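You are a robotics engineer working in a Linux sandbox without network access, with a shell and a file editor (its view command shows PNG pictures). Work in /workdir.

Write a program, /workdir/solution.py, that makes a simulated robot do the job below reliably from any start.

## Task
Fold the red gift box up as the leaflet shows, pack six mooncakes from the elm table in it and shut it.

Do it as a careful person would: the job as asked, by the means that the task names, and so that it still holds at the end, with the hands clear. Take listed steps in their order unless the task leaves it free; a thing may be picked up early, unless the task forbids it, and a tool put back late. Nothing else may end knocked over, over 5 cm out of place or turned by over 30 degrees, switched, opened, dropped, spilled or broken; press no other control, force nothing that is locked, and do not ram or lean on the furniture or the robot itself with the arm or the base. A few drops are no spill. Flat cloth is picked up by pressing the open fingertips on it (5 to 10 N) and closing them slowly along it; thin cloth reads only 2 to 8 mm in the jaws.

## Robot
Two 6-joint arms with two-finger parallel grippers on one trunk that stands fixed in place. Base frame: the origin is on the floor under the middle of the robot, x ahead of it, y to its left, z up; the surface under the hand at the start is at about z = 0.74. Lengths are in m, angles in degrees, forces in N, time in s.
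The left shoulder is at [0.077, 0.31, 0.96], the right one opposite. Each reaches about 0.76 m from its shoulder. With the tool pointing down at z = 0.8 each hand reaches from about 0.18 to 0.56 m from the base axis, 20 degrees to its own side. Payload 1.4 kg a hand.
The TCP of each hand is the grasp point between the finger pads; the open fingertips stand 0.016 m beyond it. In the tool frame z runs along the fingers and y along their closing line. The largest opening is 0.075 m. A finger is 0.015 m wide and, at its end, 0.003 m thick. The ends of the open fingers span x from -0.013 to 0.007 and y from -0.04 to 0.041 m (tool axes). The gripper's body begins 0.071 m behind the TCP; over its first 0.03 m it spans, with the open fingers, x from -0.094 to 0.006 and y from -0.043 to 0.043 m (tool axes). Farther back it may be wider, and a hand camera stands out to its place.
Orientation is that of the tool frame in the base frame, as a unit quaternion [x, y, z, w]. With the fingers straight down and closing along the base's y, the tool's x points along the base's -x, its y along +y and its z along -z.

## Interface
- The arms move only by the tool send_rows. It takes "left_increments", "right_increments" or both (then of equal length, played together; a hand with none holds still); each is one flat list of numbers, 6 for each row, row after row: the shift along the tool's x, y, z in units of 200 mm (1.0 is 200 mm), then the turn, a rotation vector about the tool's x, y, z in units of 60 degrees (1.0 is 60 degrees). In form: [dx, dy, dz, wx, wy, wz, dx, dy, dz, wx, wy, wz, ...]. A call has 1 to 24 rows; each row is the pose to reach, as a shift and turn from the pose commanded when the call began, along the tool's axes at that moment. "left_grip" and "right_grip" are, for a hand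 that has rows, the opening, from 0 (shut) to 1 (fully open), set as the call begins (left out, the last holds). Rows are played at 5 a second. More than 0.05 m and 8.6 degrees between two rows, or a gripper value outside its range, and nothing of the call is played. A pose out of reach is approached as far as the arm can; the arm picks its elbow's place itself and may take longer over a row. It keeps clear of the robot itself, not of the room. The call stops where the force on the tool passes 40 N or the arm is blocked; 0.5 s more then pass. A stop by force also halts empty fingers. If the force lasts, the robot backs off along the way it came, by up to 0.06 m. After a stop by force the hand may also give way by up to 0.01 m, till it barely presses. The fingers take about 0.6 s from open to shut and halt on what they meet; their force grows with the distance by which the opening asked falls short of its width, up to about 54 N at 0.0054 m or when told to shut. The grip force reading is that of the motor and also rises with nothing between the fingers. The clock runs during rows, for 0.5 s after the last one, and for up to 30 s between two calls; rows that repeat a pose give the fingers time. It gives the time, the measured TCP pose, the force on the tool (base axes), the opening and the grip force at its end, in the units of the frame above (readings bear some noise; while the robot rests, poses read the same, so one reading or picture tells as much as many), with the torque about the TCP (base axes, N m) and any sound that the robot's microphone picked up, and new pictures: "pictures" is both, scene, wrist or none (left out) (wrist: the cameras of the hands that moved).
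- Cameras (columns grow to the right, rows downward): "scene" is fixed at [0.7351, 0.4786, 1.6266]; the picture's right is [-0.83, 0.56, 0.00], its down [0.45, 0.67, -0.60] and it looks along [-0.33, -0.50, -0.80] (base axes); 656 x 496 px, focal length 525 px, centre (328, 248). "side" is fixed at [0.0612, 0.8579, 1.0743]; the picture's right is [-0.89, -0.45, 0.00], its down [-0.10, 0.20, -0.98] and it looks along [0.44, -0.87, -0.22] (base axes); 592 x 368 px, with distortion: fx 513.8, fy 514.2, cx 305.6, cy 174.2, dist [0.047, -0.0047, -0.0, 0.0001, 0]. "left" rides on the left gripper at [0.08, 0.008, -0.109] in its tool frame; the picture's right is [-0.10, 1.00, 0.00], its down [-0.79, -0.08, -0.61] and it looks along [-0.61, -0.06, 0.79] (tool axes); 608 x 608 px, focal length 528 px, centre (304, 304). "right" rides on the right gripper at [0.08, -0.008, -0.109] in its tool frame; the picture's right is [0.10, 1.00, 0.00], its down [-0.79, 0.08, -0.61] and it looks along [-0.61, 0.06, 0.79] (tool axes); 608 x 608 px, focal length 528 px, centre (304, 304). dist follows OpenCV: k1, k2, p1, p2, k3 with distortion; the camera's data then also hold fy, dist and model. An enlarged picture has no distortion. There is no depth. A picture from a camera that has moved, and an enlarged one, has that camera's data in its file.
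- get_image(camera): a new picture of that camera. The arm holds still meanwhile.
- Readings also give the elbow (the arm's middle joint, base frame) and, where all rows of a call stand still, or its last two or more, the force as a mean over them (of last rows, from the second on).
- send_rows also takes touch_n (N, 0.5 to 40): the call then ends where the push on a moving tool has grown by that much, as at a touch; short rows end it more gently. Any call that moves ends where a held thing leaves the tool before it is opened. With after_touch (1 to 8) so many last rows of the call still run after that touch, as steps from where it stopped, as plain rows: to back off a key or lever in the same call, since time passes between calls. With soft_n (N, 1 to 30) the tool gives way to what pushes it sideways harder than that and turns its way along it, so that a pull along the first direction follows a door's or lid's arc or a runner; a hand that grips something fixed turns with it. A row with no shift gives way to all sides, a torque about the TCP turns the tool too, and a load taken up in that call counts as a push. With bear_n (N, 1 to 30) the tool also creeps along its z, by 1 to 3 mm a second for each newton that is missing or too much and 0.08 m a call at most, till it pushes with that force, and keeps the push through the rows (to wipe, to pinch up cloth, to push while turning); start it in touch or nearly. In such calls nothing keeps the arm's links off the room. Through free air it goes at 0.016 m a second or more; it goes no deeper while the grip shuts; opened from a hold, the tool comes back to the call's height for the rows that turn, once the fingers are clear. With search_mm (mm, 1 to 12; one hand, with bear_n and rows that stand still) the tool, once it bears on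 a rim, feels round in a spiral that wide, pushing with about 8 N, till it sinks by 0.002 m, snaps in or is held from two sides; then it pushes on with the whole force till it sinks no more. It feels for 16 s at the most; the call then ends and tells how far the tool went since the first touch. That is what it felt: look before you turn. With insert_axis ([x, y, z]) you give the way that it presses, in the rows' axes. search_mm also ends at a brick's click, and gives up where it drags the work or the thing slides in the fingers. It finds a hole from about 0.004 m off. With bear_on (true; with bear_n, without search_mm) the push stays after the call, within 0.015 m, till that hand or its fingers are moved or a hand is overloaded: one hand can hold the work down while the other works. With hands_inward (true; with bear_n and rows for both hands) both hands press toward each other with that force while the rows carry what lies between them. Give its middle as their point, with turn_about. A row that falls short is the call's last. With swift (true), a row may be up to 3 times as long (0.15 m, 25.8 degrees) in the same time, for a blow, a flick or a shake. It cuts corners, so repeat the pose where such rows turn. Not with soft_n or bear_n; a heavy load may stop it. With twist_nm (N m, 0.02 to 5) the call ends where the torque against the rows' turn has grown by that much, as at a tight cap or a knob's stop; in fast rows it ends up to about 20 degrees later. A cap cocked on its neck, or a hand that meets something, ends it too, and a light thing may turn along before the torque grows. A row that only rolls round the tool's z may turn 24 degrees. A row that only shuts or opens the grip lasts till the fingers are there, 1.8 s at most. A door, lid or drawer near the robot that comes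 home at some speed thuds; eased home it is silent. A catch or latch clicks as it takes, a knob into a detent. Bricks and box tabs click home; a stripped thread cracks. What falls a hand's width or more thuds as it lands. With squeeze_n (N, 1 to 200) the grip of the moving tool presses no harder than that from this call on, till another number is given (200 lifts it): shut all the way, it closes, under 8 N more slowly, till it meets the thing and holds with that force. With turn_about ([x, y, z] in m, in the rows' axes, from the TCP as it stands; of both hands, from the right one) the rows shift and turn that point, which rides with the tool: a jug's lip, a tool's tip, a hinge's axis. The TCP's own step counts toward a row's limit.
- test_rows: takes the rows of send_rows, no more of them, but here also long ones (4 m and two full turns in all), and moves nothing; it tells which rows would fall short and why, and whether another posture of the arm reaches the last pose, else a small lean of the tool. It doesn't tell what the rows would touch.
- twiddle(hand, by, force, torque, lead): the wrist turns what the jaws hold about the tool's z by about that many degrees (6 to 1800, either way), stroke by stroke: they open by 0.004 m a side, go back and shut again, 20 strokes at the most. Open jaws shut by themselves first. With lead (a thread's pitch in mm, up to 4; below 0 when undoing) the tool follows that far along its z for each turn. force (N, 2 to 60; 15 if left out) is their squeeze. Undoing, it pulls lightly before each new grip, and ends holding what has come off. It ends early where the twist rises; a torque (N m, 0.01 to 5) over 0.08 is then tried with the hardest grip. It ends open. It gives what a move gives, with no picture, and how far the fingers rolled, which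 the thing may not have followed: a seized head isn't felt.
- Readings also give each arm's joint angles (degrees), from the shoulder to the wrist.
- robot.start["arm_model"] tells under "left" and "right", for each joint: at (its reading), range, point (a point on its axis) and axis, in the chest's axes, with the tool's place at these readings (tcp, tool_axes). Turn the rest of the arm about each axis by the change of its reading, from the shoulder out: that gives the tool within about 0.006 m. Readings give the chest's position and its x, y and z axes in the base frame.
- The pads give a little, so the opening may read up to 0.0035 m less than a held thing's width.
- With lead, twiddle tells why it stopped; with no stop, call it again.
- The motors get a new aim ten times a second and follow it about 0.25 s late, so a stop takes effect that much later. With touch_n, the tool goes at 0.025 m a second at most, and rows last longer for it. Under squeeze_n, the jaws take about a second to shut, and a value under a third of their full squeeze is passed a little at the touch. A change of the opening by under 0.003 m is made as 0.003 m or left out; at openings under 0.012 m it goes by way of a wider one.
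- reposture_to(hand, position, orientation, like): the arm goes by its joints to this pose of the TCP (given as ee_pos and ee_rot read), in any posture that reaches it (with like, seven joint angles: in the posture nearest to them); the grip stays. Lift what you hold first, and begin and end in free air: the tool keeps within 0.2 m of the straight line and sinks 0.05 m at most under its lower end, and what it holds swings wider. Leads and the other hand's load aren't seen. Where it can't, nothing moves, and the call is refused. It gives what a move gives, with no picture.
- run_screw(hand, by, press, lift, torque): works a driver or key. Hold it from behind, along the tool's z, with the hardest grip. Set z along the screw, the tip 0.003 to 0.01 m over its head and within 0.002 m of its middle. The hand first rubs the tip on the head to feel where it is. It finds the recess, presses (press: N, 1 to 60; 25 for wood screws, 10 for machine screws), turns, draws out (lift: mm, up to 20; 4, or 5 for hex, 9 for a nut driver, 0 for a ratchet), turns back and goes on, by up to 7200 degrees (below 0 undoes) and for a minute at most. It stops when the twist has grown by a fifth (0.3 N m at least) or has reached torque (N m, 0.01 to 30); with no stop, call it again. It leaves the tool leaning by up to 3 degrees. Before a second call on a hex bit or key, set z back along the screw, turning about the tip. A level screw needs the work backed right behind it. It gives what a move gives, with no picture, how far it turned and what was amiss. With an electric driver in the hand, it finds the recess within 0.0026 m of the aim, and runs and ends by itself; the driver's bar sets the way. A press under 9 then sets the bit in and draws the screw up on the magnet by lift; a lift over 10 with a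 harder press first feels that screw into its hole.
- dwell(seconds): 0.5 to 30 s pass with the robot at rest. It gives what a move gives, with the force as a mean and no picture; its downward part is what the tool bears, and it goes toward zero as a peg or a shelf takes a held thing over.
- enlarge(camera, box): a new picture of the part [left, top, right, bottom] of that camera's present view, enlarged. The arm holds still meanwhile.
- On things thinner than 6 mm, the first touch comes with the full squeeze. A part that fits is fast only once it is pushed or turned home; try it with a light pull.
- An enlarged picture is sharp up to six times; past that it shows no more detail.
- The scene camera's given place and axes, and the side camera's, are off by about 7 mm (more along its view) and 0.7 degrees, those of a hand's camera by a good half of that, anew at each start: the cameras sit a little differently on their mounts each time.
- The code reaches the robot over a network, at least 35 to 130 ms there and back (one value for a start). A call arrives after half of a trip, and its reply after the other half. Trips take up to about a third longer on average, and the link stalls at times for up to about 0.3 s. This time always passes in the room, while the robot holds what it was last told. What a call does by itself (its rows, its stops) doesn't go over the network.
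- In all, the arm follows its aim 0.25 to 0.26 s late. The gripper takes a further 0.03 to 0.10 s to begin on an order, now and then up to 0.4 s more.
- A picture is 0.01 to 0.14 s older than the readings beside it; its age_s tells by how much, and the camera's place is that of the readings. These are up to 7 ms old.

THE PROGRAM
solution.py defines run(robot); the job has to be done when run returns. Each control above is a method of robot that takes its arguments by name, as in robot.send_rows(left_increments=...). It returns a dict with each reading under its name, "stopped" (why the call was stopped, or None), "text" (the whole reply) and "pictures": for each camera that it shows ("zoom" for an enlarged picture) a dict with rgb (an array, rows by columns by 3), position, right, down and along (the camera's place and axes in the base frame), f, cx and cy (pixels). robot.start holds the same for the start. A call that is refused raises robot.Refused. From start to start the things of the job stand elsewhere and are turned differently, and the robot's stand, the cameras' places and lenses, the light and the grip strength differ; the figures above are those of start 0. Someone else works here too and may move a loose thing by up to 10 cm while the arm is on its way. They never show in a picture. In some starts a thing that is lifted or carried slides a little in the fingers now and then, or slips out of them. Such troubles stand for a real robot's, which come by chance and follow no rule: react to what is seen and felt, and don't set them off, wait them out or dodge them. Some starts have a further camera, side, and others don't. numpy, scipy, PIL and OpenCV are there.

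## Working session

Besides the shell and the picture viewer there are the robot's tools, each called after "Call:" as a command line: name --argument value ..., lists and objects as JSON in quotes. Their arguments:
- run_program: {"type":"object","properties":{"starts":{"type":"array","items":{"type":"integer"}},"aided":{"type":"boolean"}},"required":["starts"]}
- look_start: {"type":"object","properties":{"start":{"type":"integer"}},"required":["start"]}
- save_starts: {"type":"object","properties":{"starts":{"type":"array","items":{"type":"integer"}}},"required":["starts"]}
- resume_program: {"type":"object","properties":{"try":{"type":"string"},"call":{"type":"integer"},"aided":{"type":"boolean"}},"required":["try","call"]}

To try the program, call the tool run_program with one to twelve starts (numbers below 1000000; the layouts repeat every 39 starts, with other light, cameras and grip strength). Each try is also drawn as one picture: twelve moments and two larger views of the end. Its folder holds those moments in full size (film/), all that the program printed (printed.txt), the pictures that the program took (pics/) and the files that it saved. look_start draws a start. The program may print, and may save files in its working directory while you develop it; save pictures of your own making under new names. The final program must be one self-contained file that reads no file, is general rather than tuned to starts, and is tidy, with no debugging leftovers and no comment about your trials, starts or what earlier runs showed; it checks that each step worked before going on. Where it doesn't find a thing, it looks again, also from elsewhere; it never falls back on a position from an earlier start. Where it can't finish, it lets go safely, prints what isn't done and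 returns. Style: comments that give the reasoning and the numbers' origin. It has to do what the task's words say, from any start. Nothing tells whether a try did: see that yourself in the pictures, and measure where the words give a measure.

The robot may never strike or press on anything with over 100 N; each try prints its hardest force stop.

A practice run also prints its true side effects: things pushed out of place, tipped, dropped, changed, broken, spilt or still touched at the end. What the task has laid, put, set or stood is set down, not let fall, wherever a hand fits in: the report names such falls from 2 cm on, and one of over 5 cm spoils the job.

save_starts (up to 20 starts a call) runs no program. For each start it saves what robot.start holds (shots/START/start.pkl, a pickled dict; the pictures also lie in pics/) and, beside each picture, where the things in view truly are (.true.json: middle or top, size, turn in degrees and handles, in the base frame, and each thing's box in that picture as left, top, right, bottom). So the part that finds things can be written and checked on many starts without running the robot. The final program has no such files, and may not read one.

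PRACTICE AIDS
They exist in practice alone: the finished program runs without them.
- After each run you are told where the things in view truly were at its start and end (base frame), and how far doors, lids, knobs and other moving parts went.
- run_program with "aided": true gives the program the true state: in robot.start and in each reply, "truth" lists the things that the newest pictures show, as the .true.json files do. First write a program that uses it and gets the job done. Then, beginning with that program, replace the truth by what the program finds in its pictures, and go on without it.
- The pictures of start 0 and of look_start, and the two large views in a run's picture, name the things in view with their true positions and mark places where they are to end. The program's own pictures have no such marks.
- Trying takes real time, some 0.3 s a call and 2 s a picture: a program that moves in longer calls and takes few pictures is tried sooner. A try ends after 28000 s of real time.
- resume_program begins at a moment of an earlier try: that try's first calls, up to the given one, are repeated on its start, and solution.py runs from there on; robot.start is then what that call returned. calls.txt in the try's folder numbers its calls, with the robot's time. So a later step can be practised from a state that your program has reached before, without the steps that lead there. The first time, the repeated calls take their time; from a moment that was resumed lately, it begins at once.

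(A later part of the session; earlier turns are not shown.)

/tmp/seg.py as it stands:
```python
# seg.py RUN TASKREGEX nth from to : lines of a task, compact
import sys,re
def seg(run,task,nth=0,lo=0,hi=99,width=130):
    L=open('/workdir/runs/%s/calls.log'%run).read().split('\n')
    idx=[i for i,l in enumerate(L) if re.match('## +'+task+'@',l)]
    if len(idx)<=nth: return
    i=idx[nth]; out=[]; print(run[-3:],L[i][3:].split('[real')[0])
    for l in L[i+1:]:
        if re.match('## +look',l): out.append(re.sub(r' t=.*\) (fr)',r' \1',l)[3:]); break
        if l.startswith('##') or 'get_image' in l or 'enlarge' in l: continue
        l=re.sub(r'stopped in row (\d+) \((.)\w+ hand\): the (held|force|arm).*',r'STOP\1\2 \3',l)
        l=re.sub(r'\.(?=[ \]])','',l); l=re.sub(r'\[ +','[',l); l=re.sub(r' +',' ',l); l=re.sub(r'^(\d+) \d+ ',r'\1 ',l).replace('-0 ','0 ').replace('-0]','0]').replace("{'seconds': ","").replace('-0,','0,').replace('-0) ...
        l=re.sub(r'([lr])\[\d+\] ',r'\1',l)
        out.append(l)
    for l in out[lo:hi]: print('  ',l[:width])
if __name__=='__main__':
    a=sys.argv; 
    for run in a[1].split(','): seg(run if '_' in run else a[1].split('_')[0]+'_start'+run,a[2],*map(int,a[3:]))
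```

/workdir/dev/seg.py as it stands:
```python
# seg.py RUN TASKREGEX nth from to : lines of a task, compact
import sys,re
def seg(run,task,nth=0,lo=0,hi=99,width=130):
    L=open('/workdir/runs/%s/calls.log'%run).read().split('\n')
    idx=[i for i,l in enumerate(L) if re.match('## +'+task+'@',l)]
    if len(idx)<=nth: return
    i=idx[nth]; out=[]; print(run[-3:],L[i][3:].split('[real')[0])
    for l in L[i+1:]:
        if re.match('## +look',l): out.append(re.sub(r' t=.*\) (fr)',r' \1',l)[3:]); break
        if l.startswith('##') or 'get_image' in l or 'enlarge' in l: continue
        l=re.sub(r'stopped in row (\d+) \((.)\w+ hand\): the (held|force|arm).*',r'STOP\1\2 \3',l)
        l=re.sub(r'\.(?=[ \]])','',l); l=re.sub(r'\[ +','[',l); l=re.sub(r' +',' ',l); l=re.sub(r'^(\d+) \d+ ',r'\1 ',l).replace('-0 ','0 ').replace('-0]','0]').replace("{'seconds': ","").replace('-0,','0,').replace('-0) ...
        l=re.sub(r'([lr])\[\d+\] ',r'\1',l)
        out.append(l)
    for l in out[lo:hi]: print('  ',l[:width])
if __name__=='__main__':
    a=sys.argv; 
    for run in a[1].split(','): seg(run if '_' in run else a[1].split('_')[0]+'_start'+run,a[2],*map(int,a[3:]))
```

```bash
cd /workdir; ls runs | tail -12; tail -60 runs/127_start136/out.txt | cut -c1-220
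```

```text
125_start133
126_start133
127_start135
127_start136
127_start137
127_start138
127_start139
127_start140
127_start141
127_start142
127_start143
127_start144
Carry@126 1.04 left (('side', 1), 0, 0, 1)  -> (0.39,0.06,172) [real 316 cpu 23]
  look@137 t=262 v3 0.7s B(0.393,0.065,173) ba2 sN86 sF88 feN-7 feF-13 beN87 beF-13 | err(4,6,-0.3)   cakes 6+0
beF@137 0.51 right (147, 12, 1, 0) (-0.135, 30, 90, 180)  [real 334 cpu 24]
  look@153 t=302 v3 0.7s B(0.393,0.064,172) ba2 sN86 sF88 feN-7 feF-13 beN87 beF86 | err(5,7,-0.5)   cakes 6+0
feN@153 0.93 left (147, 0, -1, 18) (0.16, 0, 180, 0)  [real 390 cpu 25]
  look@169 t=339 v3 0.7s B(0.389,0.064,173) sN84 sF88 feN87 feF-13 beN87 beF86 | err(5,7,-0.7)   cakes 6+0
feF@169 1.02 left (147, 0, -1, 0) (0.19, 0, 180, 0)  [real 443 cpu 26]
  look@185 t=374 v3 0.7s B(0.389,0.065,173) sN84 sF88 feN87 feF85 beN87 beF86 | err(5,7,-0.7)   cakes 6+0
CreaseRim@185 0.59 left (12, 0.018, 30, -1) (0.046, 0, 150, 0)  [real 493 cpu 28]
  look@216 t=435 v3 1.3s B(0.394,0.063,173) fr19 ri67 sN84 sF86 feN87 feF84 beN87 beF86 | err(5,6,-0.5)   cakes 6+0
Carry@216 1.04 left (('side', 1), 0, 0, 1)  -> (0.39,0.06,196) [real 583 cpu 31]
  look@227 t=452 v3 0.7s B(0.395,0.061,196) fr19 ri67 sN86 sF86 feN87 feF84 beN87 beF86 | err(7,3,-1.0)   cakes 6+0
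RollFront@227 0.60 left (0, -1) (0.058, 30, 270, 180)  [real 604 cpu 32]
   call 241 stopped in row 3 (left hand): the held thing left the tool; the commanded pose is now the measured one  
   call 245 stopped in row 2 (left hand): the held thing left the tool; the commanded pose is now the measured one  
   call 248 stopped in row 1 (left hand): the held thing left the tool; the commanded pose is now the measured one  
   call 257 stopped in row 2 (left hand): the held thing left the tool; the commanded pose is now the measured one  click, click
  look@266 t=515 v3 0.6s B(0.389,0.063,197) fr89 ri81 in98 sN88 sF86 feN90 feF90 beN87 beF86 | err(7,3,-0.3)   cakes 6+0
Carry@266 1.04 left ('front', 0, 0, -1)  -> (0.42,0.06,180) [real 689 cpu 34]
  look@277 t=530 v3 0.6s B(0.418,0.058,180) fr89 ri82 in97 sN88 sF89 feN90 feF90 beN87 beF86 | err(7,6,0.2)   cakes 6+0
LiftLid@277 0.69 right (14, 0.04, -30, 1) (0.02, 30, 60, 0)  [real 705 cpu 35]
  look@300 t=572 v3 1.0s B(0.419,0.056,181) fr89 ri82 in97 ba32 li12 fl6 sN88 sF89 feN90 feF90 beN87 beF87 | err(8,6,0.3)   cakes 6+0
Carry@300 0.98 left ('front', 0, 20, -1)  -> (0.42,0.06,140) [real 764 cpu 39]
  look@311 t=590 v3 0.7s B(0.418,0.060,140) fr89 ri82 in97 ba32 li12 fl6 sN88 sF89 feN90 feF90 beN87 beF87 | err(2,10,-0.2)   cakes 6+0
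Carry@311 0.98 left ('front', 0, 20, -1)  -> (0.36,0.06,140) [real 784 cpu 42]
  look@322 t=606 v3 0.7s B(0.373,0.065,141) fr89 ri82 in97 ba31 li12 fl6 sN89 sF89 feN90 feF90 beN87 beF87 | err(3,9,-0.8)   cakes 6+0
wF@322 0.48 right (45, 1, 0, 0) (0, -1, 0)  [real 802 cpu 43]
  look@340 t=652 v3 0.7s B(0.373,0.066,141) fr89 ri82 in97 ba31 li13 fl6 sN89 sF89 feN90 feF90 beN87 beF87 wF89 | err(4,10,-0.8)   cakes 6+0
Carry@340 1.03 left ('front', 0, 0, -1)  -> (0.42,0.06,164) [real 871 cpu 47]
  look@351 t=670 v3 0.7s B(0.419,0.058,164) fr89 ri82 in97 ba30 li12 fl6 sN89 sF89 feN90 feF90 beN87 beF87 wF89 | err(6,8,-0.2)   cakes 6+0
Carry@351 0.98 left ('front', 0, 20, -1)  -> (0.48,0.03,156) [real 891 cpu 51]
  look@362 t=688 v3 0.7s B(0.479,0.032,156) fr89 ri83 in96 ba30 li12 fl6 sN89 sF89 feN90 feF90 beN87 beF87 wF89 | err(6,9,-0.3)   cakes 6+0
wN@362 0.73 right (35, -1, 50, -10) (50, -1, 0)  [real 909 cpu 52]
  look@380 t=731 v3 1.1s B(0.478,0.031,155) fr89 ri84 in95 ba30 li12 fl6 sN89 sF89 feN90 feF90 beN87 beF87 wN89 wF89 | err(6,9,-0.2)   cakes 6+0
Carry@380 0.98 left ('front', 0, 20, -1)  -> (0.42,0.06,172) [real 975 cpu 54]
  look@391 t=747 v3 1.1s B(0.421,0.061,171) fr89 ri84 in95 ba30 li12 fl6 sN89 sF89 feN90 feF90 beN87 beF87 wN89 wF89 | err(8,6,-0.5)   cakes 6+0
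flap@391 0.87 right (10, -0.04, -20, 1) (20, -1, 0)  [real 993 cpu 56]
  look@409 t=781 v3 1.1s B(0.421,0.060,172) fr89 ri84 in95 ba30 li12 fl71 sN89 sF89 feN90 feF90 beN87 beF87 wN89 wF89 | err(8,8,-0.3) ri-4 in+4 STALE? ba=11 VISION FAIL cakes 6+0
c1@409 0.74 right (18, 195) (18, 150) [ 545. -237.]->[473.  18.] [real 1045 cpu 59]
  look@422 t=807 v3 1.1s B(0.421,0.060,172) fr89 ri84 in95 ba12 li12 fl71 sN89 sF89 feN90 feF90 beN87 beF87 wN89 wF89 | err(8,8,-0.3) ri-4 in+4  cakes 5+1
c2@422 0.86 left (30, 180) (30, 120) [646. 253.]->[481.  74.] [real 1071 cpu 62]
  look@435 t=830 v3 0.7s B(0.420,0.060,172) fr89 ri84 in95 ba12 li12 fl71 sN89 sF89 feN90 feF90 beN87 beF87 wN89 wF89 | err(9,8,-0.3) ri-4 in+4  cakes 4+2
c3@435 1.05 left (18, 270) (18, 165) [429. 346.]->[416.  26.] [real 1094 cpu 65]
  look@448 t=856 v3 0.7s B(0.420,0.060,172) fr89 ri84 in95 ba12 li12 fl71 sN89 sF89 feN90 feF90 beN87 beF87 wN89 wF89 | err(9,8,-0.3) ri-4 in+4  cakes 3+3
c4@448 0.71 left (18, 285) (18, 225) [261. 290.]->[424.  82.] [real 1118 cpu 67]
  look@461 t=882 v3 1.1s B(0.420,0.060,172) fr89 ri84 in95 ba12 li12 fl71 sN89 sF89 feN90 feF90 beN87 beF87 wN89 wF89 | err(9,8,-0.3) ri-4 in+4  cakes 2+4
c5@461 0.79 right (18, 180) (18, 210) [ 449. -264.]->[358.  34.] [real 1143 cpu 71]
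  look@474 t=907 v3 1.2s B(0.420,0.060,172) fr89 ri84 in95 ba12 li12 fl71 sN89 sF89 feN90 feF90 beN87 beF87 wN89 wF89 | err(9,8,-0.3) ri-4 in+4  cakes 1+5
c6@474 0.73 right (18, 135) (18, 225) [ 358. -300.]->[366.  91.] [real 1170 cpu 74]
   call 479 stopped in row 16 (right hand): the held thing left the tool; the commanded pose is now the measured one  
  TROUBLE@481 what was held has left the jaws in ['do:2530', 'do:1241', 'both:1238']
  look@487 t=939 v3 1.2s B(0.420,0.060,172) fr89 ri84 in95 li5 fl70 sN89 sF89 feN90 feF90 beN87 beF87 wN89 wF89 | err(9,8,-0.3) ri-4 in+4  cakes 0+5
  look@503 t=957 v3 1.2s B(0.420,0.060,172) fr89 ri84 in95 li5 fl70 sN89 sF89 feN90 feF90 beN87 beF87 wN89 wF89 | err(9,8,-0.3) ri-4 in+4  cakes 0+5
  look@519 t=976 v3 0.8s B(0.420,0.060,172) fr89 ri84 in95 li5 fl70 sN89 sF89 feN90 feF90 beN87 beF87 wN89 wF89 | err(9,8,-0.3) ri-4 in+4  cakes 0+5
  look@535 t=994 v3 1.1s B(0.420,0.060,172) fr89 ri84 in95 li5 fl70 sN89 sF89 feN90 feF90 beN87 beF87 wN89 wF89 | err(9,8,-0.3) ri-4 in+4  cakes 0+5
  look@551 t=1013 v3 1.2s B(0.420,0.060,172) fr89 ri84 in95 li5 fl70 sN89 sF89 feN90 feF90 beN87 beF87 wN89 wF89 | err(9,8,-0.3) ri-4 in+4  cakes 0+5
  look@567 t=1037 v3 1.3s B(0.420,0.060,172) fr89 ri84 in95 li5 fl70 sN89 sF89 feN90 feF90 beN87 beF87 wN89 wF89 | err(9,8,-0.3) ri-4 in+4  cakes 0+5
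  look@583 t=1056 v3 1.3s B(0.420,0.060,172) fr89 ri84 in95 li5 fl70 sN89 sF89 feN90 feF90 beN87 beF87 wN89 wF89 | err(9,8,-0.3) ri-4 in+4  cakes 0+5
END
[sim 1069 calls 595 real 1335 cpu 104 rss 437]
```

```bash
cd /workdir; n=$(grep -n '^CAKE_SQUEEZE' src/6_steps.py | cut -d: -f1); sed -n "$((n-5)),\$p" src/6_steps.py; cat src/7_main.py
```

```text
# ------------------------------------------------------------------------------------------------
# The cakes. Held with the same tilt at both ends of its way, a cake is set down level.

CAKE_SQUEEZE = 4  # cakes keep a dent from 7 N on
TILTS = (-20, -10, 0, 8, 18, 30, 40, 46, 50)
# For a cake at the end of the arm's reach the fingertips stop short of its middle, and they stay higher
# to keep the camera off the table. That will do to draw it nearer, but not to pack it.
FAR_TILTS = (52, 53)
GRASPS = np.array([(-20, -2.5, 17), (46, 5, 17), (50, 3, 14), (52, -2, 12), (53, -7, 11)])  # tilt, mm beyond, mm down


class Put(Task):
    """The jaws round the upper part of a cake, whose top is given in the box frame."""

    place = FoldFlap.place

    def __init__(self, cell, top):
        self.cell, self.top, self.name = cell, top, (type(self).__name__, *np.round(top[:2], 1))
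        self.grid = [TILTS if in_tray(top) else TILTS + FAR_TILTS, range(60, 301, 15)]
        self.by_tilt = {(side, way.how[0]): way for side in SIDES for way in self.ways(cell.belief.box, side, 120)[::-1]}

    def grasp(self, tilt, azimuth, width):
        beyond, down = (MM * np.interp(tilt, GRASPS[:, 0], values) for values in GRASPS.T[1:])
        tip = self.top + beyond * heading(azimuth) - down * Z
        return Key(pose(aim(heading(azimuth, tilt), -heading(azimuth)), tip), width, touch=("floor",))

    def keys(self, *how):
        key = self.grasp(*how, 0.054)
        return [key.but(0.055 * Z), key.but(0.025 * Z), key]


class Pick(Put):
    def __init__(self, cell, cake):
        self.cake = cake
        with cell.room.without([cake]):
            super().__init__(cell, apply(inverse(cell.belief.box), cake))

    def keys(self, *how):
        key = self.grasp(*how, 0.068)
        return [key.but(0.012 * Z, back=0.078), key.but(0.024 * Z, back=0.008), key]

    def pairs(self, put):
        """The ways to take this cake and to set it down that go together, each with its score."""
        return [(min(way.score, put.by_tilt[tilt].score), way, put.by_tilt[tilt])
                for tilt, way in self.by_tilt.items() if tilt in put.by_tilt]


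def carriage(cell, side, start, end):
    """Keys from over one place to over another, with their margin and their cost.

    A cake may slip, so it goes round the lid and no higher than it and the hand have to.
    """
    box, folds, hand = cell.belief.box, cell.belief.folds, cell.hands[side]
    outline = apply(fold(np.degrees(cell.belief["folds"]))[RIM_PANEL], RIM_AT)
    cakes, rises, options = cell.room.all_cakes(box), np.arange(0, 0.13, 0.015), []
    tops, a, b = apply(inverse(box), cakes), start.T[:3, 3], end.T[:3, 3]

    def judge(shares, places, heights, berth):
        turns = turn(Z, shares * yaw_of(end.T @ inverse(start.T))) @ start.T[:3, :3]
        keys = [Key(T, 2 * CAKE_RADIUS) for T in pose(turns, np.column_stack([places, heights]))]
        batch = Batch(keys, folds)
        q = cell.joints(side, batch, box)[0]
        clear = cell.clearance(side, batch, np.arange(len(keys)), box, q, q, cakes, berth)[0]
        return np.fmin(hand.spare(q), clear), keys

    for via in [(a + b)[:2] / 2, *grid((0.17, -0.17), (a[1], a[1] / 2))]:
        corners = np.array([a[:2], via, (via[0], (via[1] + b[1]) / 2), b[:2]])
        run = np.r_[0, np.cumsum(length(np.diff(corners, axis=0)))]
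        shares = np.linspace(0, 1, int(run[-1] / 0.02) + 2)
        places = np.column_stack([np.interp(shares * run[-1], run, corners[:, k]) for k in (0, 1)])
        berth = np.minimum(0.25 * run[-1] * np.minimum(shares, 1 - shares), 0.012)
        below = np.maximum(np.where(cdist(places, outline[:, :2]) < 0.04, outline[:, 2], 0).max(1),
                           np.where(cdist(places, tops[:, :2]) < 0.062, tops[:, 2], 0).max(1, initial=0))
        heights = (below + 0.011 + a[2])[:, None] + rises
        shares_, places_, berth_ = (np.repeat(values, len(rises), 0) for values in (shares, places, berth))
        margins = judge(shares_, places_, heights.ravel(), berth_)[0].reshape(heights.shape)
        lowest = np.argmax(margins > np.minimum(margins.max(1, keepdims=True) - 0.1, AMPLE), 1)
        heights = ndimage.maximum_filter1d(heights[:, 0] + rises[lowest], 3)
        margins, keys = judge(shares, places, heights, berth)
        options.append((margins.min(), 2 * heights.max() + 0.3 * run[-1], keys))
    return max(options, key=lambda option: min(option[0], AMPLE) - option[1])


def resting_places(cell, cake, goal):
    """The nearest free places for a cake that an arm reaches well, clear of the box's way to a goal.

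    Other things lie on the table's left part, so there only a place where a cake has been will do.
    """
    room, box = cell.room, cell.belief.box
    places = grid(np.arange(room.edge + 0.05, 0.62, 0.03), np.arange(room.end + 0.07, 0.2, 0.03), [cake[2]])
    places = np.vstack([places, *room.vacated])
    motions = blend(box, goal, np.linspace(0, 1, 5))[:, None] @ fold(np.degrees(cell.belief["folds"]))
    with room.without([cake]):
        gaps = np.min([from_panels(motions, places).min((0, 1)) - 0.055, from_cakes(places, room.all_cakes(box)) - 0.045,
                       cdist(places, room.leaflet).min(1) - 0.08, length(places - cake) - 0.04], 0)
    reach = length(abs(places[:, :2]) - [0.06, 0.3])  # from the nearer arm's foot
    order = np.argsort(length(places - cake) + 3 * np.maximum(abs(reach - 0.39) - 0.09, 0))
    return list(apply(inverse(box), places[order][gaps[order] > 0][:8]))


class MoveCake(Task):
    """Carry one of some cakes to one of some places, which are given in the box frame."""

    def __init__(self, cell, cakes, places):
        super().__init__(cell)
        self.picks = [Pick(cell, cake) for cake in cakes]
        with cell.room.without(cakes if len(cakes) == 1 else []):
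            self.puts = [Put(cell, place) for place in places]

    def course(self, way, aid):
        with self.cell.room.without([way.task.cake]):
            return carriage(self.cell, way.side, way.task.keys(*way.how)[2], aid.task.keys(*aid.how)[2])

    def plan(self, box, count=8):
        def worth(score, way, aid):
            """Cakes that lie far off need a flat hand, for which the box has room only early on."""
            return min(score, AMPLE) - abs(way.how[0] - 18) / 400 + 0.1 * way.task.cake[0]

        options = [(-9, -9, None, None)]
        pairs = [pair for pick in self.picks for put in self.puts for pair in pick.pairs(put)]
        for score, way, aid in sorted(pairs, key=lambda pair: -worth(*pair))[:count]:
            margin, cost, _ = self.course(way, aid)
            options.append((worth(min(score, margin), way, aid) - cost, min(score, margin), way, aid))
        return max(options, key=lambda option: option[0])[1:]

    def do(self, way, aid):
        cell, room, side, pick = self.cell, self.cell.room, way.side, way.task
        cell.travel({other(side): cell.lookouts(other(side), np.concatenate([way.swept, aid.swept]))[0],
                     side: pick.keys(*way.how)[0]})
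        room.notice(cell.belief, cell.belief.admit(cell.picture(side)))
        near = [cake for cake in room.loose if length(cake - pick.cake) < 0.025]
        if not near:
            raise Trouble("a cake isn't where it was")
        pick.cake, pick.top = near[0], apply(inverse(cell.belief.box), near[0])
        if not cell.hands[side].spare(cell.commands(side, pick.keys(*way.how))).min() > min(way.score, GOOD) - 0.1:
            # Seen from close by, the cake lies farther off and needs a flatter hand.
            pick = Pick(cell, pick.cake)
            pairs = [pair for pair in pick.pairs(aid.task) if pair[1].side == side and pair[0] > 0]
            if not pairs:
                raise Trouble("a cake is beyond reach")
            _, way, aid = max(pairs, key=lambda pair: pair[0])
            cell.travel({side: pick.keys(*way.how)[0]})
        picks, puts, keys = pick.keys(*way.how), aid.task.keys(*aid.how), self.course(way, aid)[2]
        cell.do(side, *picks[1:], pace=(0.014, 6, 8), hold=1)
        room.loose = [cake for cake in room.loose if cake is not pick.cake]
        cell.pinch(side, picks[2], 2 * CAKE_RADIUS, CAKE_SQUEEZE)
        try:
            cell.do(side, *keys, pace=(0.03, 7, 12), hold=1, holding=True)
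            cell.hands[side].anchor()
            cell.check_grip(side, 2 * CAKE_RADIUS)
            if in_tray(aid.task.top):
                cell.glance(side)
            cell.do(side, puts[2], pace=SLOW, hold=1, holding=True)
        except Trouble:
            # A cake that is still held goes back, or it would fall when the jaws open.
            if cell.hands[side].width > 0.03:
                nearest = np.argmin([length((key.T - cell.tip(side))[:3, 3]) for key in keys])
                cell.do(side, *keys[nearest::-1], picks[2], hold=1)
            raise
        cell.do(side, puts[2], grip=puts[2].width, squeeze_n=FULL_SQUEEZE, hold=2)
        if in_tray(aid.task.top):
            room.packed.append(aid.task.top)
        else:
            room.loose.append(apply(cell.belief.box, aid.task.top))
        room.vacated.append(pick.cake)
        cell.do(side, *puts[1::-1])


class Pack(MoveCake):
    """Bring a cake to the next free spot; one that has fallen into the box comes first."""

    def __init__(self, cell):
        room = cell.room
        strays = [cake for cake in room.loose if in_tray(apply(inverse(cell.belief.box), cake))]
        super().__init__(cell, strays[:1] or room.loose, room.free_spots()[:1])
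        self.name = f"cake {len(room.packed) + 1}"

    def staging(self, now, wanted):
        """The move of a cake to a place from which it can be packed with a score, and its plan; else None."""
        cell, box = self.cell, self.cell.belief.box
        for pick in self.picks:
            places = [place for place in resting_places(cell, pick.cake, box)
                      if any(pair[0] > wanted for pair in Pick(cell, apply(box, place)).pairs(self.puts[0]))]
            move = MoveCake(cell, [pick.cake], places)
            plan = move.plan(box)
            if plan[0] > max(now + 0.12, -0.3):
                return move, plan
        return None

    def detour(self, now):
        """Where no wrist can do it in one go: a move of a cake or of the box that helps, with its plan; else None."""
        put = self.puts[0]
        put.sides = sorted({way.side for pick in self.picks for way in pick.by_tilt.values() if way.score > 0}) or SIDES
        return (self.staging(now, max(now + 0.12, GOOD)) or better_place(self.cell, put, put.plan(self.cell.belief.box)[0])
                or self.staging(now, max(now + 0.12, 0)))


# ------------------------------------------------------------------------------------------------
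# The job.

GOES = 7  # at any one step


def next_task(cell):
    """The first of the leaflet's steps that the creases show to be undone; None when the box is shut."""
    folds, goes = cell.belief.folds, cell.goes

    def short(name, wanted, enough):
        """After two goes at a crease, a smaller angle has to do."""
        return folds[name] < (wanted if goes[name] < 2 else enough)

    opening = 180 - folds["back"] - folds["lid"]
    if not cell.belief.locked:
        if min(folds["side", s] for s in (NEAR, FAR)) < 12:
            return RaiseSides(cell)
        for s in (NEAR, FAR):
            # Laying a side over would crush an ear that is in already.
            if short(("side", s), 84, 78) and max(folds[ear, s] for ear in EARS) < 20:
                return FoldSide(cell, s)
        creased = folds["rim"] + folds["inner"] > 35
        for (ear, wanted, enough), s in itertools.product((("back ear", 81, 72), ("front ear", 72, 55)), (NEAR, FAR)):
            hidden = ear == "front ear" and goes["RollFront"]
            if short((ear, s), enough if creased else wanted, enough) and not hidden:
                return FoldEar(cell, (ear, s))
        if not creased:
            return CreaseRim(cell)
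        for s in (NEAR, FAR):
            if folds["side", s] < 82.5 and goes["upright", s] <= goes["RollFront"]:
                return FoldSide(cell, s, ears_in=True)
        return RollFront(cell)
    if opening < 15 and len(cell.room.packed) >= len(SPOTS):
        return PressLid(cell) if opening > 4 or not goes["PressLid"] else None
    if goes["ShutLid"]:
        # With the lid standing over the box, no hand can get round the wings or the flap.
        return ShutLid(cell)
    if opening > 150 and not cell.room.packed and folds["flap"] < 30:
        return LiftLid(cell)
    for name in (("wing", FAR), ("wing", NEAR)):
        # Once the flap is in, it bars the hand's way to the wings.
        if short(name, 84, 72) and folds["flap"] < 40:
            return FoldWing(cell, name)
    if short("flap", 56, 45):
        return FoldFlap(cell)
    return Pack(cell) if len(cell.room.packed) < len(SPOTS) else ShutLid(cell)


def advance(cell, task):
    """Do a task, or move the box if the task has too little room where the box stands."""
    goes, (score, way, aid) = cell.goes, task.plan(cell.belief.box)
    if score < GOOD - 0.1 * goes["moves", task.name] and goes["moves", task.name] < 5:
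        move = task.detour(score) if isinstance(task, Pack) else better_place(cell, task, score)
        if move:
            goes["moves", task.name] += 1
            task, (score, way, aid) = move
    goes[task.name] += 1
    if score < -0.8:
        raise Trouble("no way is free")
    try:
        task.do(way, aid)
    except Trouble:
        cell.tried.update((its.task.name, its.side, its.how) for its in (way, aid) if its)
        raise


def run(robot):
    cell = Cell(robot)
    try:
        cell.calibrate()
        for _ in range(90):
            # A cake that isn't known could be swept off the table by the box.
            if cell.room.missing and (cell.goes["search"] < 4 or not cell.room.loose):
                with contextlib.suppress(Trouble):
                    cell.seek_cakes()
            task = next_task(cell)
            if task is None:
                return
            if cell.goes[task.name] >= GOES:
                raise Trouble(f"{task.name} doesn't work out")
            went_well = True
            try:
                advance(cell, task)
            except Trouble as trouble:
                print(f"{task.name}: {trouble}")
                went_well = False
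                cell.back_off()
            if cell.clicks >= 2:
                cell.belief.lock()
            cell.look(went_well)
        raise Trouble("it takes too many steps")
    except Trouble as trouble:
        cell.back_off()
        print(f"Not done: {trouble}.")
```

```bash
cd /workdir; python3 dev/seg.py 127_start136 c6 0 0 14 220; echo; tail -32 runs/127_start141/out.txt | cut -c1-220; ls runs/127_start136 runs/127_start136/film
```

```text
136 c6@474 0.73 right (18, 135) (18, 225) [ 358. -300.]->[366.  91.] 
   475 l[184 -163 241] w75.0 F[0 -1 1] g0 r[27 349 95] w67.9 F[0 0 0] g0 B(-9,-8,0) 
   477 r[10 371 9] w67.9 F[0 0 1] g0 B(-9,-8,0) 
   478 r[12 371 8] w44.6 F[1 -1 -1] g7 B(-9,-8,0) 
   479 r[33 171 77] w33.2 F[-1 -1 -1] g0 B(-9,-8,0) li5 ba0 STOP16r held
   480 r[11 360 20] w0.3 F[-1 0 0] g0 B(-9,-8,0) 
   481 r[10 371 11] w0.3 F[0 1 0] g0 B(-9,-8,0) 
   482 r[10 372 10] w24.2 F[0 1 0] g0 B(-9,-8,0) 
   483 r[24 359 66] w24.2 F[-1 1 0] g0 B(-9,-8,0) 
   484 l[119 -104 238] w75.0 F[1 1 1] g0 r[65 251 238] w75.0 F[0 0 -1] g0 B(-9,-8,0) 
     look@487 fr89 ri84 in95 li5 fl70 sN89 sF89 feN90 feF90 beN87 beF87 wN89 wF89 | err(9,8,-0.3) ri-4 in+4  cakes 0+5

  look@295 t=556 v3 0.7s B(0.420,0.089,141) fr89 ri80 in99 ba33 li7 fl6 sN88 sF88 feN90 feF90 beN87 beF87 | err(-2,-1,0.6) fl-4  cakes 6+0
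wF@295 0.47 right (45, 1, 50, 0) (0, -1, 0)  [real 730 cpu 32]
  look@313 t=598 v3 1.1s B(0.419,0.091,141) fr89 ri80 in98 ba33 li7 fl6 sN88 sF88 feN90 feF90 beN87 beF87 wF89 | err(-1,-1,0.5)   cakes 6+0
Carry@313 0.98 left ('front', 0, 20, -1)  -> (0.48,0.06,148) [real 794 cpu 35]
  look@324 t=614 v3 1.0s B(0.480,0.063,148) fr89 ri81 in98 ba33 li6 fl6 sN88 sF88 feN90 feF90 beN87 beF87 wF89 | err(-1,-1,-0.3)   cakes 6+0
wN@324 0.77 right (35, -1, 50, 0) (50, -1, 0)  [real 810 cpu 37]
  look@343 t=660 v3 1.1s B(0.478,0.062,147) fr89 ri80 in98 ba33 li8 fl6 sN88 sF88 feN90 feF90 beN87 beF87 wN88 wF89 | err(-1,-1,0.7)   cakes 6+0
Carry@343 0.98 left ('front', 0, 20, -1)  -> (0.45,0.06,172) [real 874 cpu 39]
  look@354 t=676 v3 1.1s B(0.456,0.060,172) fr89 ri81 in98 ba33 li7 fl6 sN88 sF88 feN90 feF90 beN87 beF87 wN88 wF89 | err(-3,-1,0.6) fl+4  cakes 6+0
flap@354 0.75 right (10, -0.04, -35, 1) (0, -1, 0)  [real 890 cpu 40]
  look@372 t=709 v3 1.1s B(0.457,0.063,172) fr89 ri81 in98 ba33 li7 fl71 sN89 sF89 feN90 feF90 beN87 beF87 wN88 wF89 | err(-4,-0,0.6)  STALE? ba=15 VISION FAIL cakes 6+0
c1@372 1.02 left (18, 180) (18, 150) [559. 231.]->[509.  21.] [real 939 cpu 43]
  look@385 t=731 v3 0.8s B(0.457,0.063,172) fr89 ri81 in98 ba15 li7 fl71 sN89 sF89 feN90 feF90 beN87 beF87 wN88 wF89 | err(-4,-0,0.6)   cakes 5+1
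c2@385 0.90 left (30, 180) (30, 120) [630. 229.]->[517.  77.] [real 961 cpu 46]
  look@398 t=754 v3 1.1s B(0.457,0.063,172) fr89 ri81 in98 ba15 li7 fl71 sN89 sF89 feN90 feF90 beN87 beF87 wN88 wF89 | err(-4,-0,0.6)   cakes 4+2
c3@398 1.05 left (18, 255) (18, 165) [451. 237.]->[452.  29.] [real 982 cpu 49]
  look@411 t=780 v3 0.8s B(0.457,0.063,172) fr89 ri81 in98 ba15 li7 fl71 sN89 sF89 feN90 feF90 beN87 beF87 wN88 wF89 | err(-4,-0,0.6)   cakes 3+3
c4@411 0.69 right (30, 180) (30, 225) [ 654. -389.]->[460.  86.] [real 1008 cpu 52]
  look@425 t=809 v3 1.6s B(0.410,0.087,170) fr89 ri81 in98 ba15 li7 fl71 sN89 sF89 feN90 feF90 beN87 beF87 wN88 wF89 | err(-6,-0,-0.5)   cakes 2+3
c4@437 0.70 right (30, 135) (30, 225) [ 537. -381.]->[414. 110.] [real 1052 cpu 57]
  look@451 t=853 v3 1.1s B(0.408,0.087,171) fr89 ri81 in98 ba15 li7 fl71 sN89 sF89 feN90 feF90 beN87 beF87 wN88 wF89 | err(-3,0,-0.1)   cakes 1+4
c5@463 0.75 right (18, 120) (18, 225) [ 449. -361.]->[346.  63.] [real 1095 cpu 61]
  look@477 t=896 v3 1.1s B(0.408,0.087,171) fr89 ri81 in98 ba15 li7 fl71 sN89 sF89 feN90 feF90 beN87 beF87 wN88 wF89 | err(-3,0,-0.1)   cakes 0+5
  look@493 t=917 v3 1.1s B(0.408,0.087,171) fr89 ri81 in98 ba15 li7 fl71 sN89 sF89 feN90 feF90 beN87 beF87 wN88 wF89 | err(-3,0,-0.1)   cakes 0+5
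  look@509 t=938 v3 1.2s B(0.408,0.087,171) fr89 ri81 in98 ba15 li7 fl71 sN89 sF89 feN90 feF90 beN87 beF87 wN88 wF89 | err(-3,0,-0.1)   cakes 0+5
  look@525 t=962 v3 1.2s B(0.408,0.087,171) fr89 ri81 in98 ba15 li7 fl71 sN89 sF89 feN90 feF90 beN87 beF87 wN88 wF89 | err(-3,0,-0.1)   cakes 0+5
  look@541 t=979 v3 1.3s B(0.408,0.087,171) fr89 ri81 in98 ba15 li7 fl71 sN89 sF89 feN90 feF90 beN87 beF87 wN88 wF89 | err(-3,0,-0.1)   cakes 0+5
  look@557 t=998 v3 1.2s B(0.408,0.087,171) fr89 ri81 in98 ba15 li7 fl71 sN89 sF89 feN90 feF90 beN87 beF87 wN88 wF89 | err(-4,0,-0.1)   cakes 0+5
  look@573 t=1016 v3 1.2s B(0.408,0.088,171) fr89 ri81 in98 ba15 li7 fl71 sN89 sF89 feN90 feF90 beN87 beF87 wN88 wF89 | err(-4,-0,-0.1)   cakes 0+5
  look@589 t=1036 v3 1.1s B(0.408,0.088,171) fr89 ri81 in98 ba15 li7 fl71 sN89 sF89 feN90 feF90 beN87 beF87 wN88 wF89 | err(-4,-0,-0.1)   cakes 0+5
END
[sim 1051 calls 601 real 1286 cpu 94 rss 433]
runs/127_start136:
calls.log
calls.txt
cp
film
film.png
out.txt
pics
printed.txt
rec
solution.py

runs/127_start136/film:
00_0s.png
01_69s.png
02_173s.png
03_364s.png
04_721s.png
05_943s.png
06_980s.png
07_1006s.png
08_1031s.png
09_1050s.png
10_1063s.png
11_1070s.png
```

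```bash
cd /workdir; n=$(grep -n '^def find_cakes' src/4_sight.py | cut -d: -f1); sed -n "$((n-12)),\$p" src/4_sight.py
```

```text
def over_wood(free, warm, red):
    """Warmth over that of the wood close by: the window's light makes parts of the table cooler."""
    wood = free & (red < RED / 2) & (warm > COOLEST)
    for _ in range(3):
        total, count = (cv2.GaussianBlur(np.float32(values * wood), (0, 0), 25 * MM / CELL) for values in (warm, 1))
        level = total / (count + 0.02)
        wood &= warm < level + 0.12
    return warm - level


def find_cakes(belief, view):
    """Cakes, and the cells where there is bare wood or card.

    A cake is warmer than the wood, and its warmth varies with its pattern. Seen aslant it is an
    oblong, but only the cells of its round base look like pastry both low down and high up. In the
    tray's shade warmth tells little, but there all that isn't red is cake.
    """
    (free, warm, red), (free_low, warm_low, red_low) = (from_above(belief, view, TABLE + h * CAKE_HEIGHT) for h in (0.85, 0.2))
    warm, warm_low, free = over_wood(free, warm, red), over_wood(free_low, warm_low, red_low), free & free_low
    tray = in_tray((CELLS - belief.box[:2, 3]) @ belief.box[:2, :2])
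    plain = free & (np.maximum(red, red_low) < RED)
    pastry = plain & (np.minimum(warm, warm_low) > 0.1)
    # A sheen can make a cake's top as cool as the wood, so holes are closed.
    pastry = plain & (tray | (disc_mean(disc_mean(pastry, 10 * MM) > 0.01, 10 * MM) > 0.99))
    inner, outer = disc_mean(pastry, 20 * MM), disc_mean(pastry, 40 * MM)
    mottled = disc_mean(abs(warm - cv2.GaussianBlur(warm, (0, 0), 3)) * pastry, 20 * MM)
    likeness = cv2.GaussianBlur(inner - 0.5 * outer, (0, 0), 1)
    peaks = ((likeness == ndimage.maximum_filter(likeness, 17)) & (inner > 0.72) & (inner - outer > 0.3)
             & (mottled > 0.045) & (disc_mean(free, 28 * MM) > 0.95))
    cakes, points = [], CELLS[pastry]
    for cake in CELLS[peaks]:
        for _ in range(3):
            cake = points[length(points - cake) < 28 * MM].mean(0)
        if all(length(cake - other) > 35 * MM for other in cakes):
            cakes.append(cake)
    bare = disc_mean(free & (~tray & (abs(warm) < 0.17) & (red < RED / 2) | (red > RED)), 16 * MM) > 0.85
    return [np.append(cake, TABLE + CAKE_HEIGHT) for cake in cakes], bare


def cell_of(point):
    return tuple(np.clip(np.rint((point[:2] - CELLS[0, 0]) / CELL).astype(int), 0, np.array(CELLS.shape[:2]) - 1))


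def in_tray(points):
    return (abs(points[..., 0]) < 95 * MM) & (abs(points[..., 1]) < 72 * MM)


class Room:
    """The table's near edge, its right end (a wall stands there), the leaflet, and the cakes.

    Loose cakes are kept in the base frame and packed ones in the box frame, by the middles of their tops.
    """

    NARROWEST = -0.43  # the right arm's foot needs so much room, so the wall is no nearer

    def __init__(self):
        self.edge, self.end, self.leaflet = 0.15, self.NARROWEST, np.array([[1.0, 0, TABLE]])
        self.loose, self.packed, self.vacated = [], [], []

    def all_cakes(self, box):
        return np.reshape(self.loose + [apply(box, cake) for cake in self.packed], (-1, 3))

    @contextlib.contextmanager
    def without(self, cakes):
        """For planning what follows once some cakes have been taken away."""
        kept, self.loose = self.loose, [cake for cake in self.loose if all(length(cake - it) > 0.02 for it in cakes)]
        try:
            yield
        finally:
            self.loose = kept

    def margin(self, centres):
        """For each pose of an arm, its margin from the wall with its sill and from the leaflet."""
        centres, radii = centres[:, COARSE], RADII[COARSE]
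        wall = centres[..., 1] - self.end - 0.02 * (centres[..., 2] > 0.9)
        leaflet = cdist(centres.reshape(-1, 3), self.leaflet).min(1).reshape(wall.shape) - 0.005
        return (np.minimum(wall, leaflet) - radii).min(1) / 0.02

    def survey(self, belief, views):
        """Nothing makes a cell look like the table but the table, so one picture's word is enough."""
        seen = table = np.zeros(CELLS.shape[:2], bool)
        for view in views:
            free, warm, _ = from_above(belief, view, TABLE)
            seen, table = seen | free, table | (free & (warm > -0.25))
        (x, y), (box_x, box_y) = np.moveaxis(CELLS, -1, 0), belief.box[:2, 3]

        def border(values, where, start):
            """Coming from a start on the table, the last value at which the table shows."""
            lines = np.unique(values[where & (values <= start)])[::-2]
            shown = np.array([table[line].sum() > 0.5 * seen[line].sum() > 5
                              for line in (where & (values == value) for value in lines)])
            return lines[ndimage.binary_opening(shown, np.ones(6))].min(initial=start)

        self.edge = border(x, abs(y - box_y) < 0.25, box_x)
        self.end = min(border(y, abs(x - self.edge - 0.15) < 0.12, box_y), self.NARROWEST)
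        standing = disc_mean(seen & ~table & (x > self.edge + 0.25) & (y > self.end + 0.04), 14 * MM) > 0.9
        standing = disc_mean(standing, 12 * MM) > 0.001
        # The leaflet leans back from its foot, and rises by less than 1.5 in 1.
        depth = np.cumsum(standing, 0) * CELL
        face = np.dstack([CELLS, TABLE + 1.5 * depth])[::5, ::7][(standing & (depth < 0.13))[::5, ::7]]
        self.leaflet = face if len(face) else self.leaflet

    @property
    def missing(self):
        return len(self.loose) + len(self.packed) < len(SPOTS)

    def free_spots(self):
        return [spot for spot in SPOTS if all(length(spot - cake) > 0.02 for cake in self.packed)]

    def notice(self, belief, view):
        """Cakes in a picture replace those known near them, unless seen from afar at a low angle.

        A known cake is gone where its place is in plain sight and bare. What seems to lie behind
        a panel is the print on it.
        """
        (found, bare), eye, box = find_cakes(belief, view), belief.camera(view)[0][:3, 3], belief.box

        def from_sight(cake):
            return from_panels(belief.motions(), cake + np.outer(np.arange(0, 0.25, 0.006), unit(eye - cake))).min()

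        def gone(cake):
            return bare[cell_of(cake)] and from_sight(cake) > 0.016

        def steep(cake):
            return unit(eye - cake)[2] > 0.55

        def fits(cake):
            if in_tray(apply(inverse(box), cake)):
                return steep(cake)
            return from_panels(belief.motions(), cake - np.outer([0, 0.012], Z)).min() > 0.7 * CAKE_RADIUS

        found = [cake for cake in found if cake[0] > self.edge + 0.015 and self.end < cake[1] < 0.42
                 and from_sight(cake) > 0.002 and fits(cake)]
        self.packed = [cake for cake in self.packed if not gone(apply(box, cake))]
        known, self.loose = [cake for cake in self.loose if not gone(cake)], []
        for cake in [cake for cake in found if steep(cake) or length(eye - cake) < 0.27] + known + found:
            if length(self.all_cakes(box) - cake).min(initial=1) > 44 * MM:
                spots = [spot for spot in self.free_spots() if length(apply(box, spot) - cake) < 12 * MM]
                if spots and belief.locked:
                    self.packed += spots
                else:
                    self.loose.append(cake)
        # There are only six. The shade under the lid can pass for another, and no picture would refute that one.
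        if len(self.loose) + len(self.packed) > len(SPOTS):
            self.loose = [cake for cake in self.loose if self.free_spots() and (
                in_tray(apply(inverse(box), cake)) or from_panels(belief.motions(), cake[None]).min() > CAKE_RADIUS)]
```

```bash
cd /workdir; python3 dev/seg.py 127_start141 c4 0 0 30 220; python3 dev/seg.py 127_start141 c4 1 0 30 220; cat runs/127_start141/printed.txt | tail -20 | cut -c1-200; sed -n 411,426p runs/127_start141/calls.txt | cut -c1-260
```

```text
141 c4@411 0.69 right (30, 180) (30, 225) [ 654. -389.]->[460.  86.] 
   412 r[-222 415 87] w67.7 F[-4 1 -1] g0 B(4,0,-1) 
   414 r[-256 429 9] w67.7 F[2 1 0] g0 B(4,0,-1) 
   415 r[-257 428 8] w46.1 F[0 0 1] g3 B(4,0,-1) 
   416 r[-130 72 49] w43.9 F[-4 -3 -2] g8 B(4,0,-1) 
   417 r[-4 -25 45] w44.1 F[1 -1 1] g7 B(55,-17,-1) 
   419 r[-13 -39 40] w44.1 F[1 2 6] g8 B(55,-17,-1) 
   420 r[-9 -34 28] w54.2 F[0 1 1] g0 B(55,-17,-1) 
   421 r[-3 -25 64] w54.2 F[-2 -3 0] g0 B(55,-17,-1) 
   422 r[147 339 241] w75.1 F[0 -1 1] g0 B(55,-17,-1) 
     look@425 fr89 ri81 in98 ba15 li7 fl71 sN89 sF89 feN90 feF90 beN87 beF87 wN88 wF89 | err(-6,-0,-0.5)   cakes 2+3
141 c4@437 0.70 right (30, 135) (30, 225) [ 537. -381.]->[414. 110.] 
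   438 l[173 -134 241] w75.1 F[0 0 0] g0 r[-172 415 88] w68.0 F[1 0 0] g0 B(6,0,1) 
   440 r[-207 442 11] w68.0 F[0 -1 0] g0 B(6,0,1) 
   441 r[-206 442 8] w45.2 F[1 0 0] g5 B(6,0,1) 
   442 r[-132 69 56] w45.2 F[-5 -5 0] g5 B(6,0,1) 
   443 r[-6 -25 46] w45.2 F[1 1 0] g5 B(6,0,1) 
   445 r[-3 -26 15] w45.2 F[-3 -3 -1] g5 B(4,1,0) 
   446 r[-3 -27 15] w54.2 F[0 1 0] g0 B(4,1,0) 
   447 r[-2 -26 64] w54.2 F[-1 -2 -1] g0 B(4,1,0) 
   448 r[90 356 240] w75.1 F[0 0 1] g0 B(4,1,0) 
     look@451 fr89 ri81 in98 ba15 li7 fl71 sN89 sF89 feN90 feF90 beN87 beF87 wN88 wF89 | err(-3,0,-0.1)   cakes 1+4
cake 6: no way is free
cake 6: no way is free
cake 6: no way is free
cake 6: no way is free
cake 6: no way is free
cake 6: no way is free
cake 6: no way is free
Not done: cake 6 doesn't work out.
411 780.5 s get_image
412 786.6 s send_rows
413 786.6 s get_image
414 789.3 s send_rows
415 793.1 s send_rows
416 798.5 s send_rows
417 801.4 s send_rows
418 801.4 s get_image
419 803.1 s send_rows
420 804.5 s send_rows
421 805.8 s send_rows
422 809.4 s send_rows
423 809.5 s enlarge
424 809.6 s get_image
425 809.7 s get_image
426 814.5 s send_rows
```

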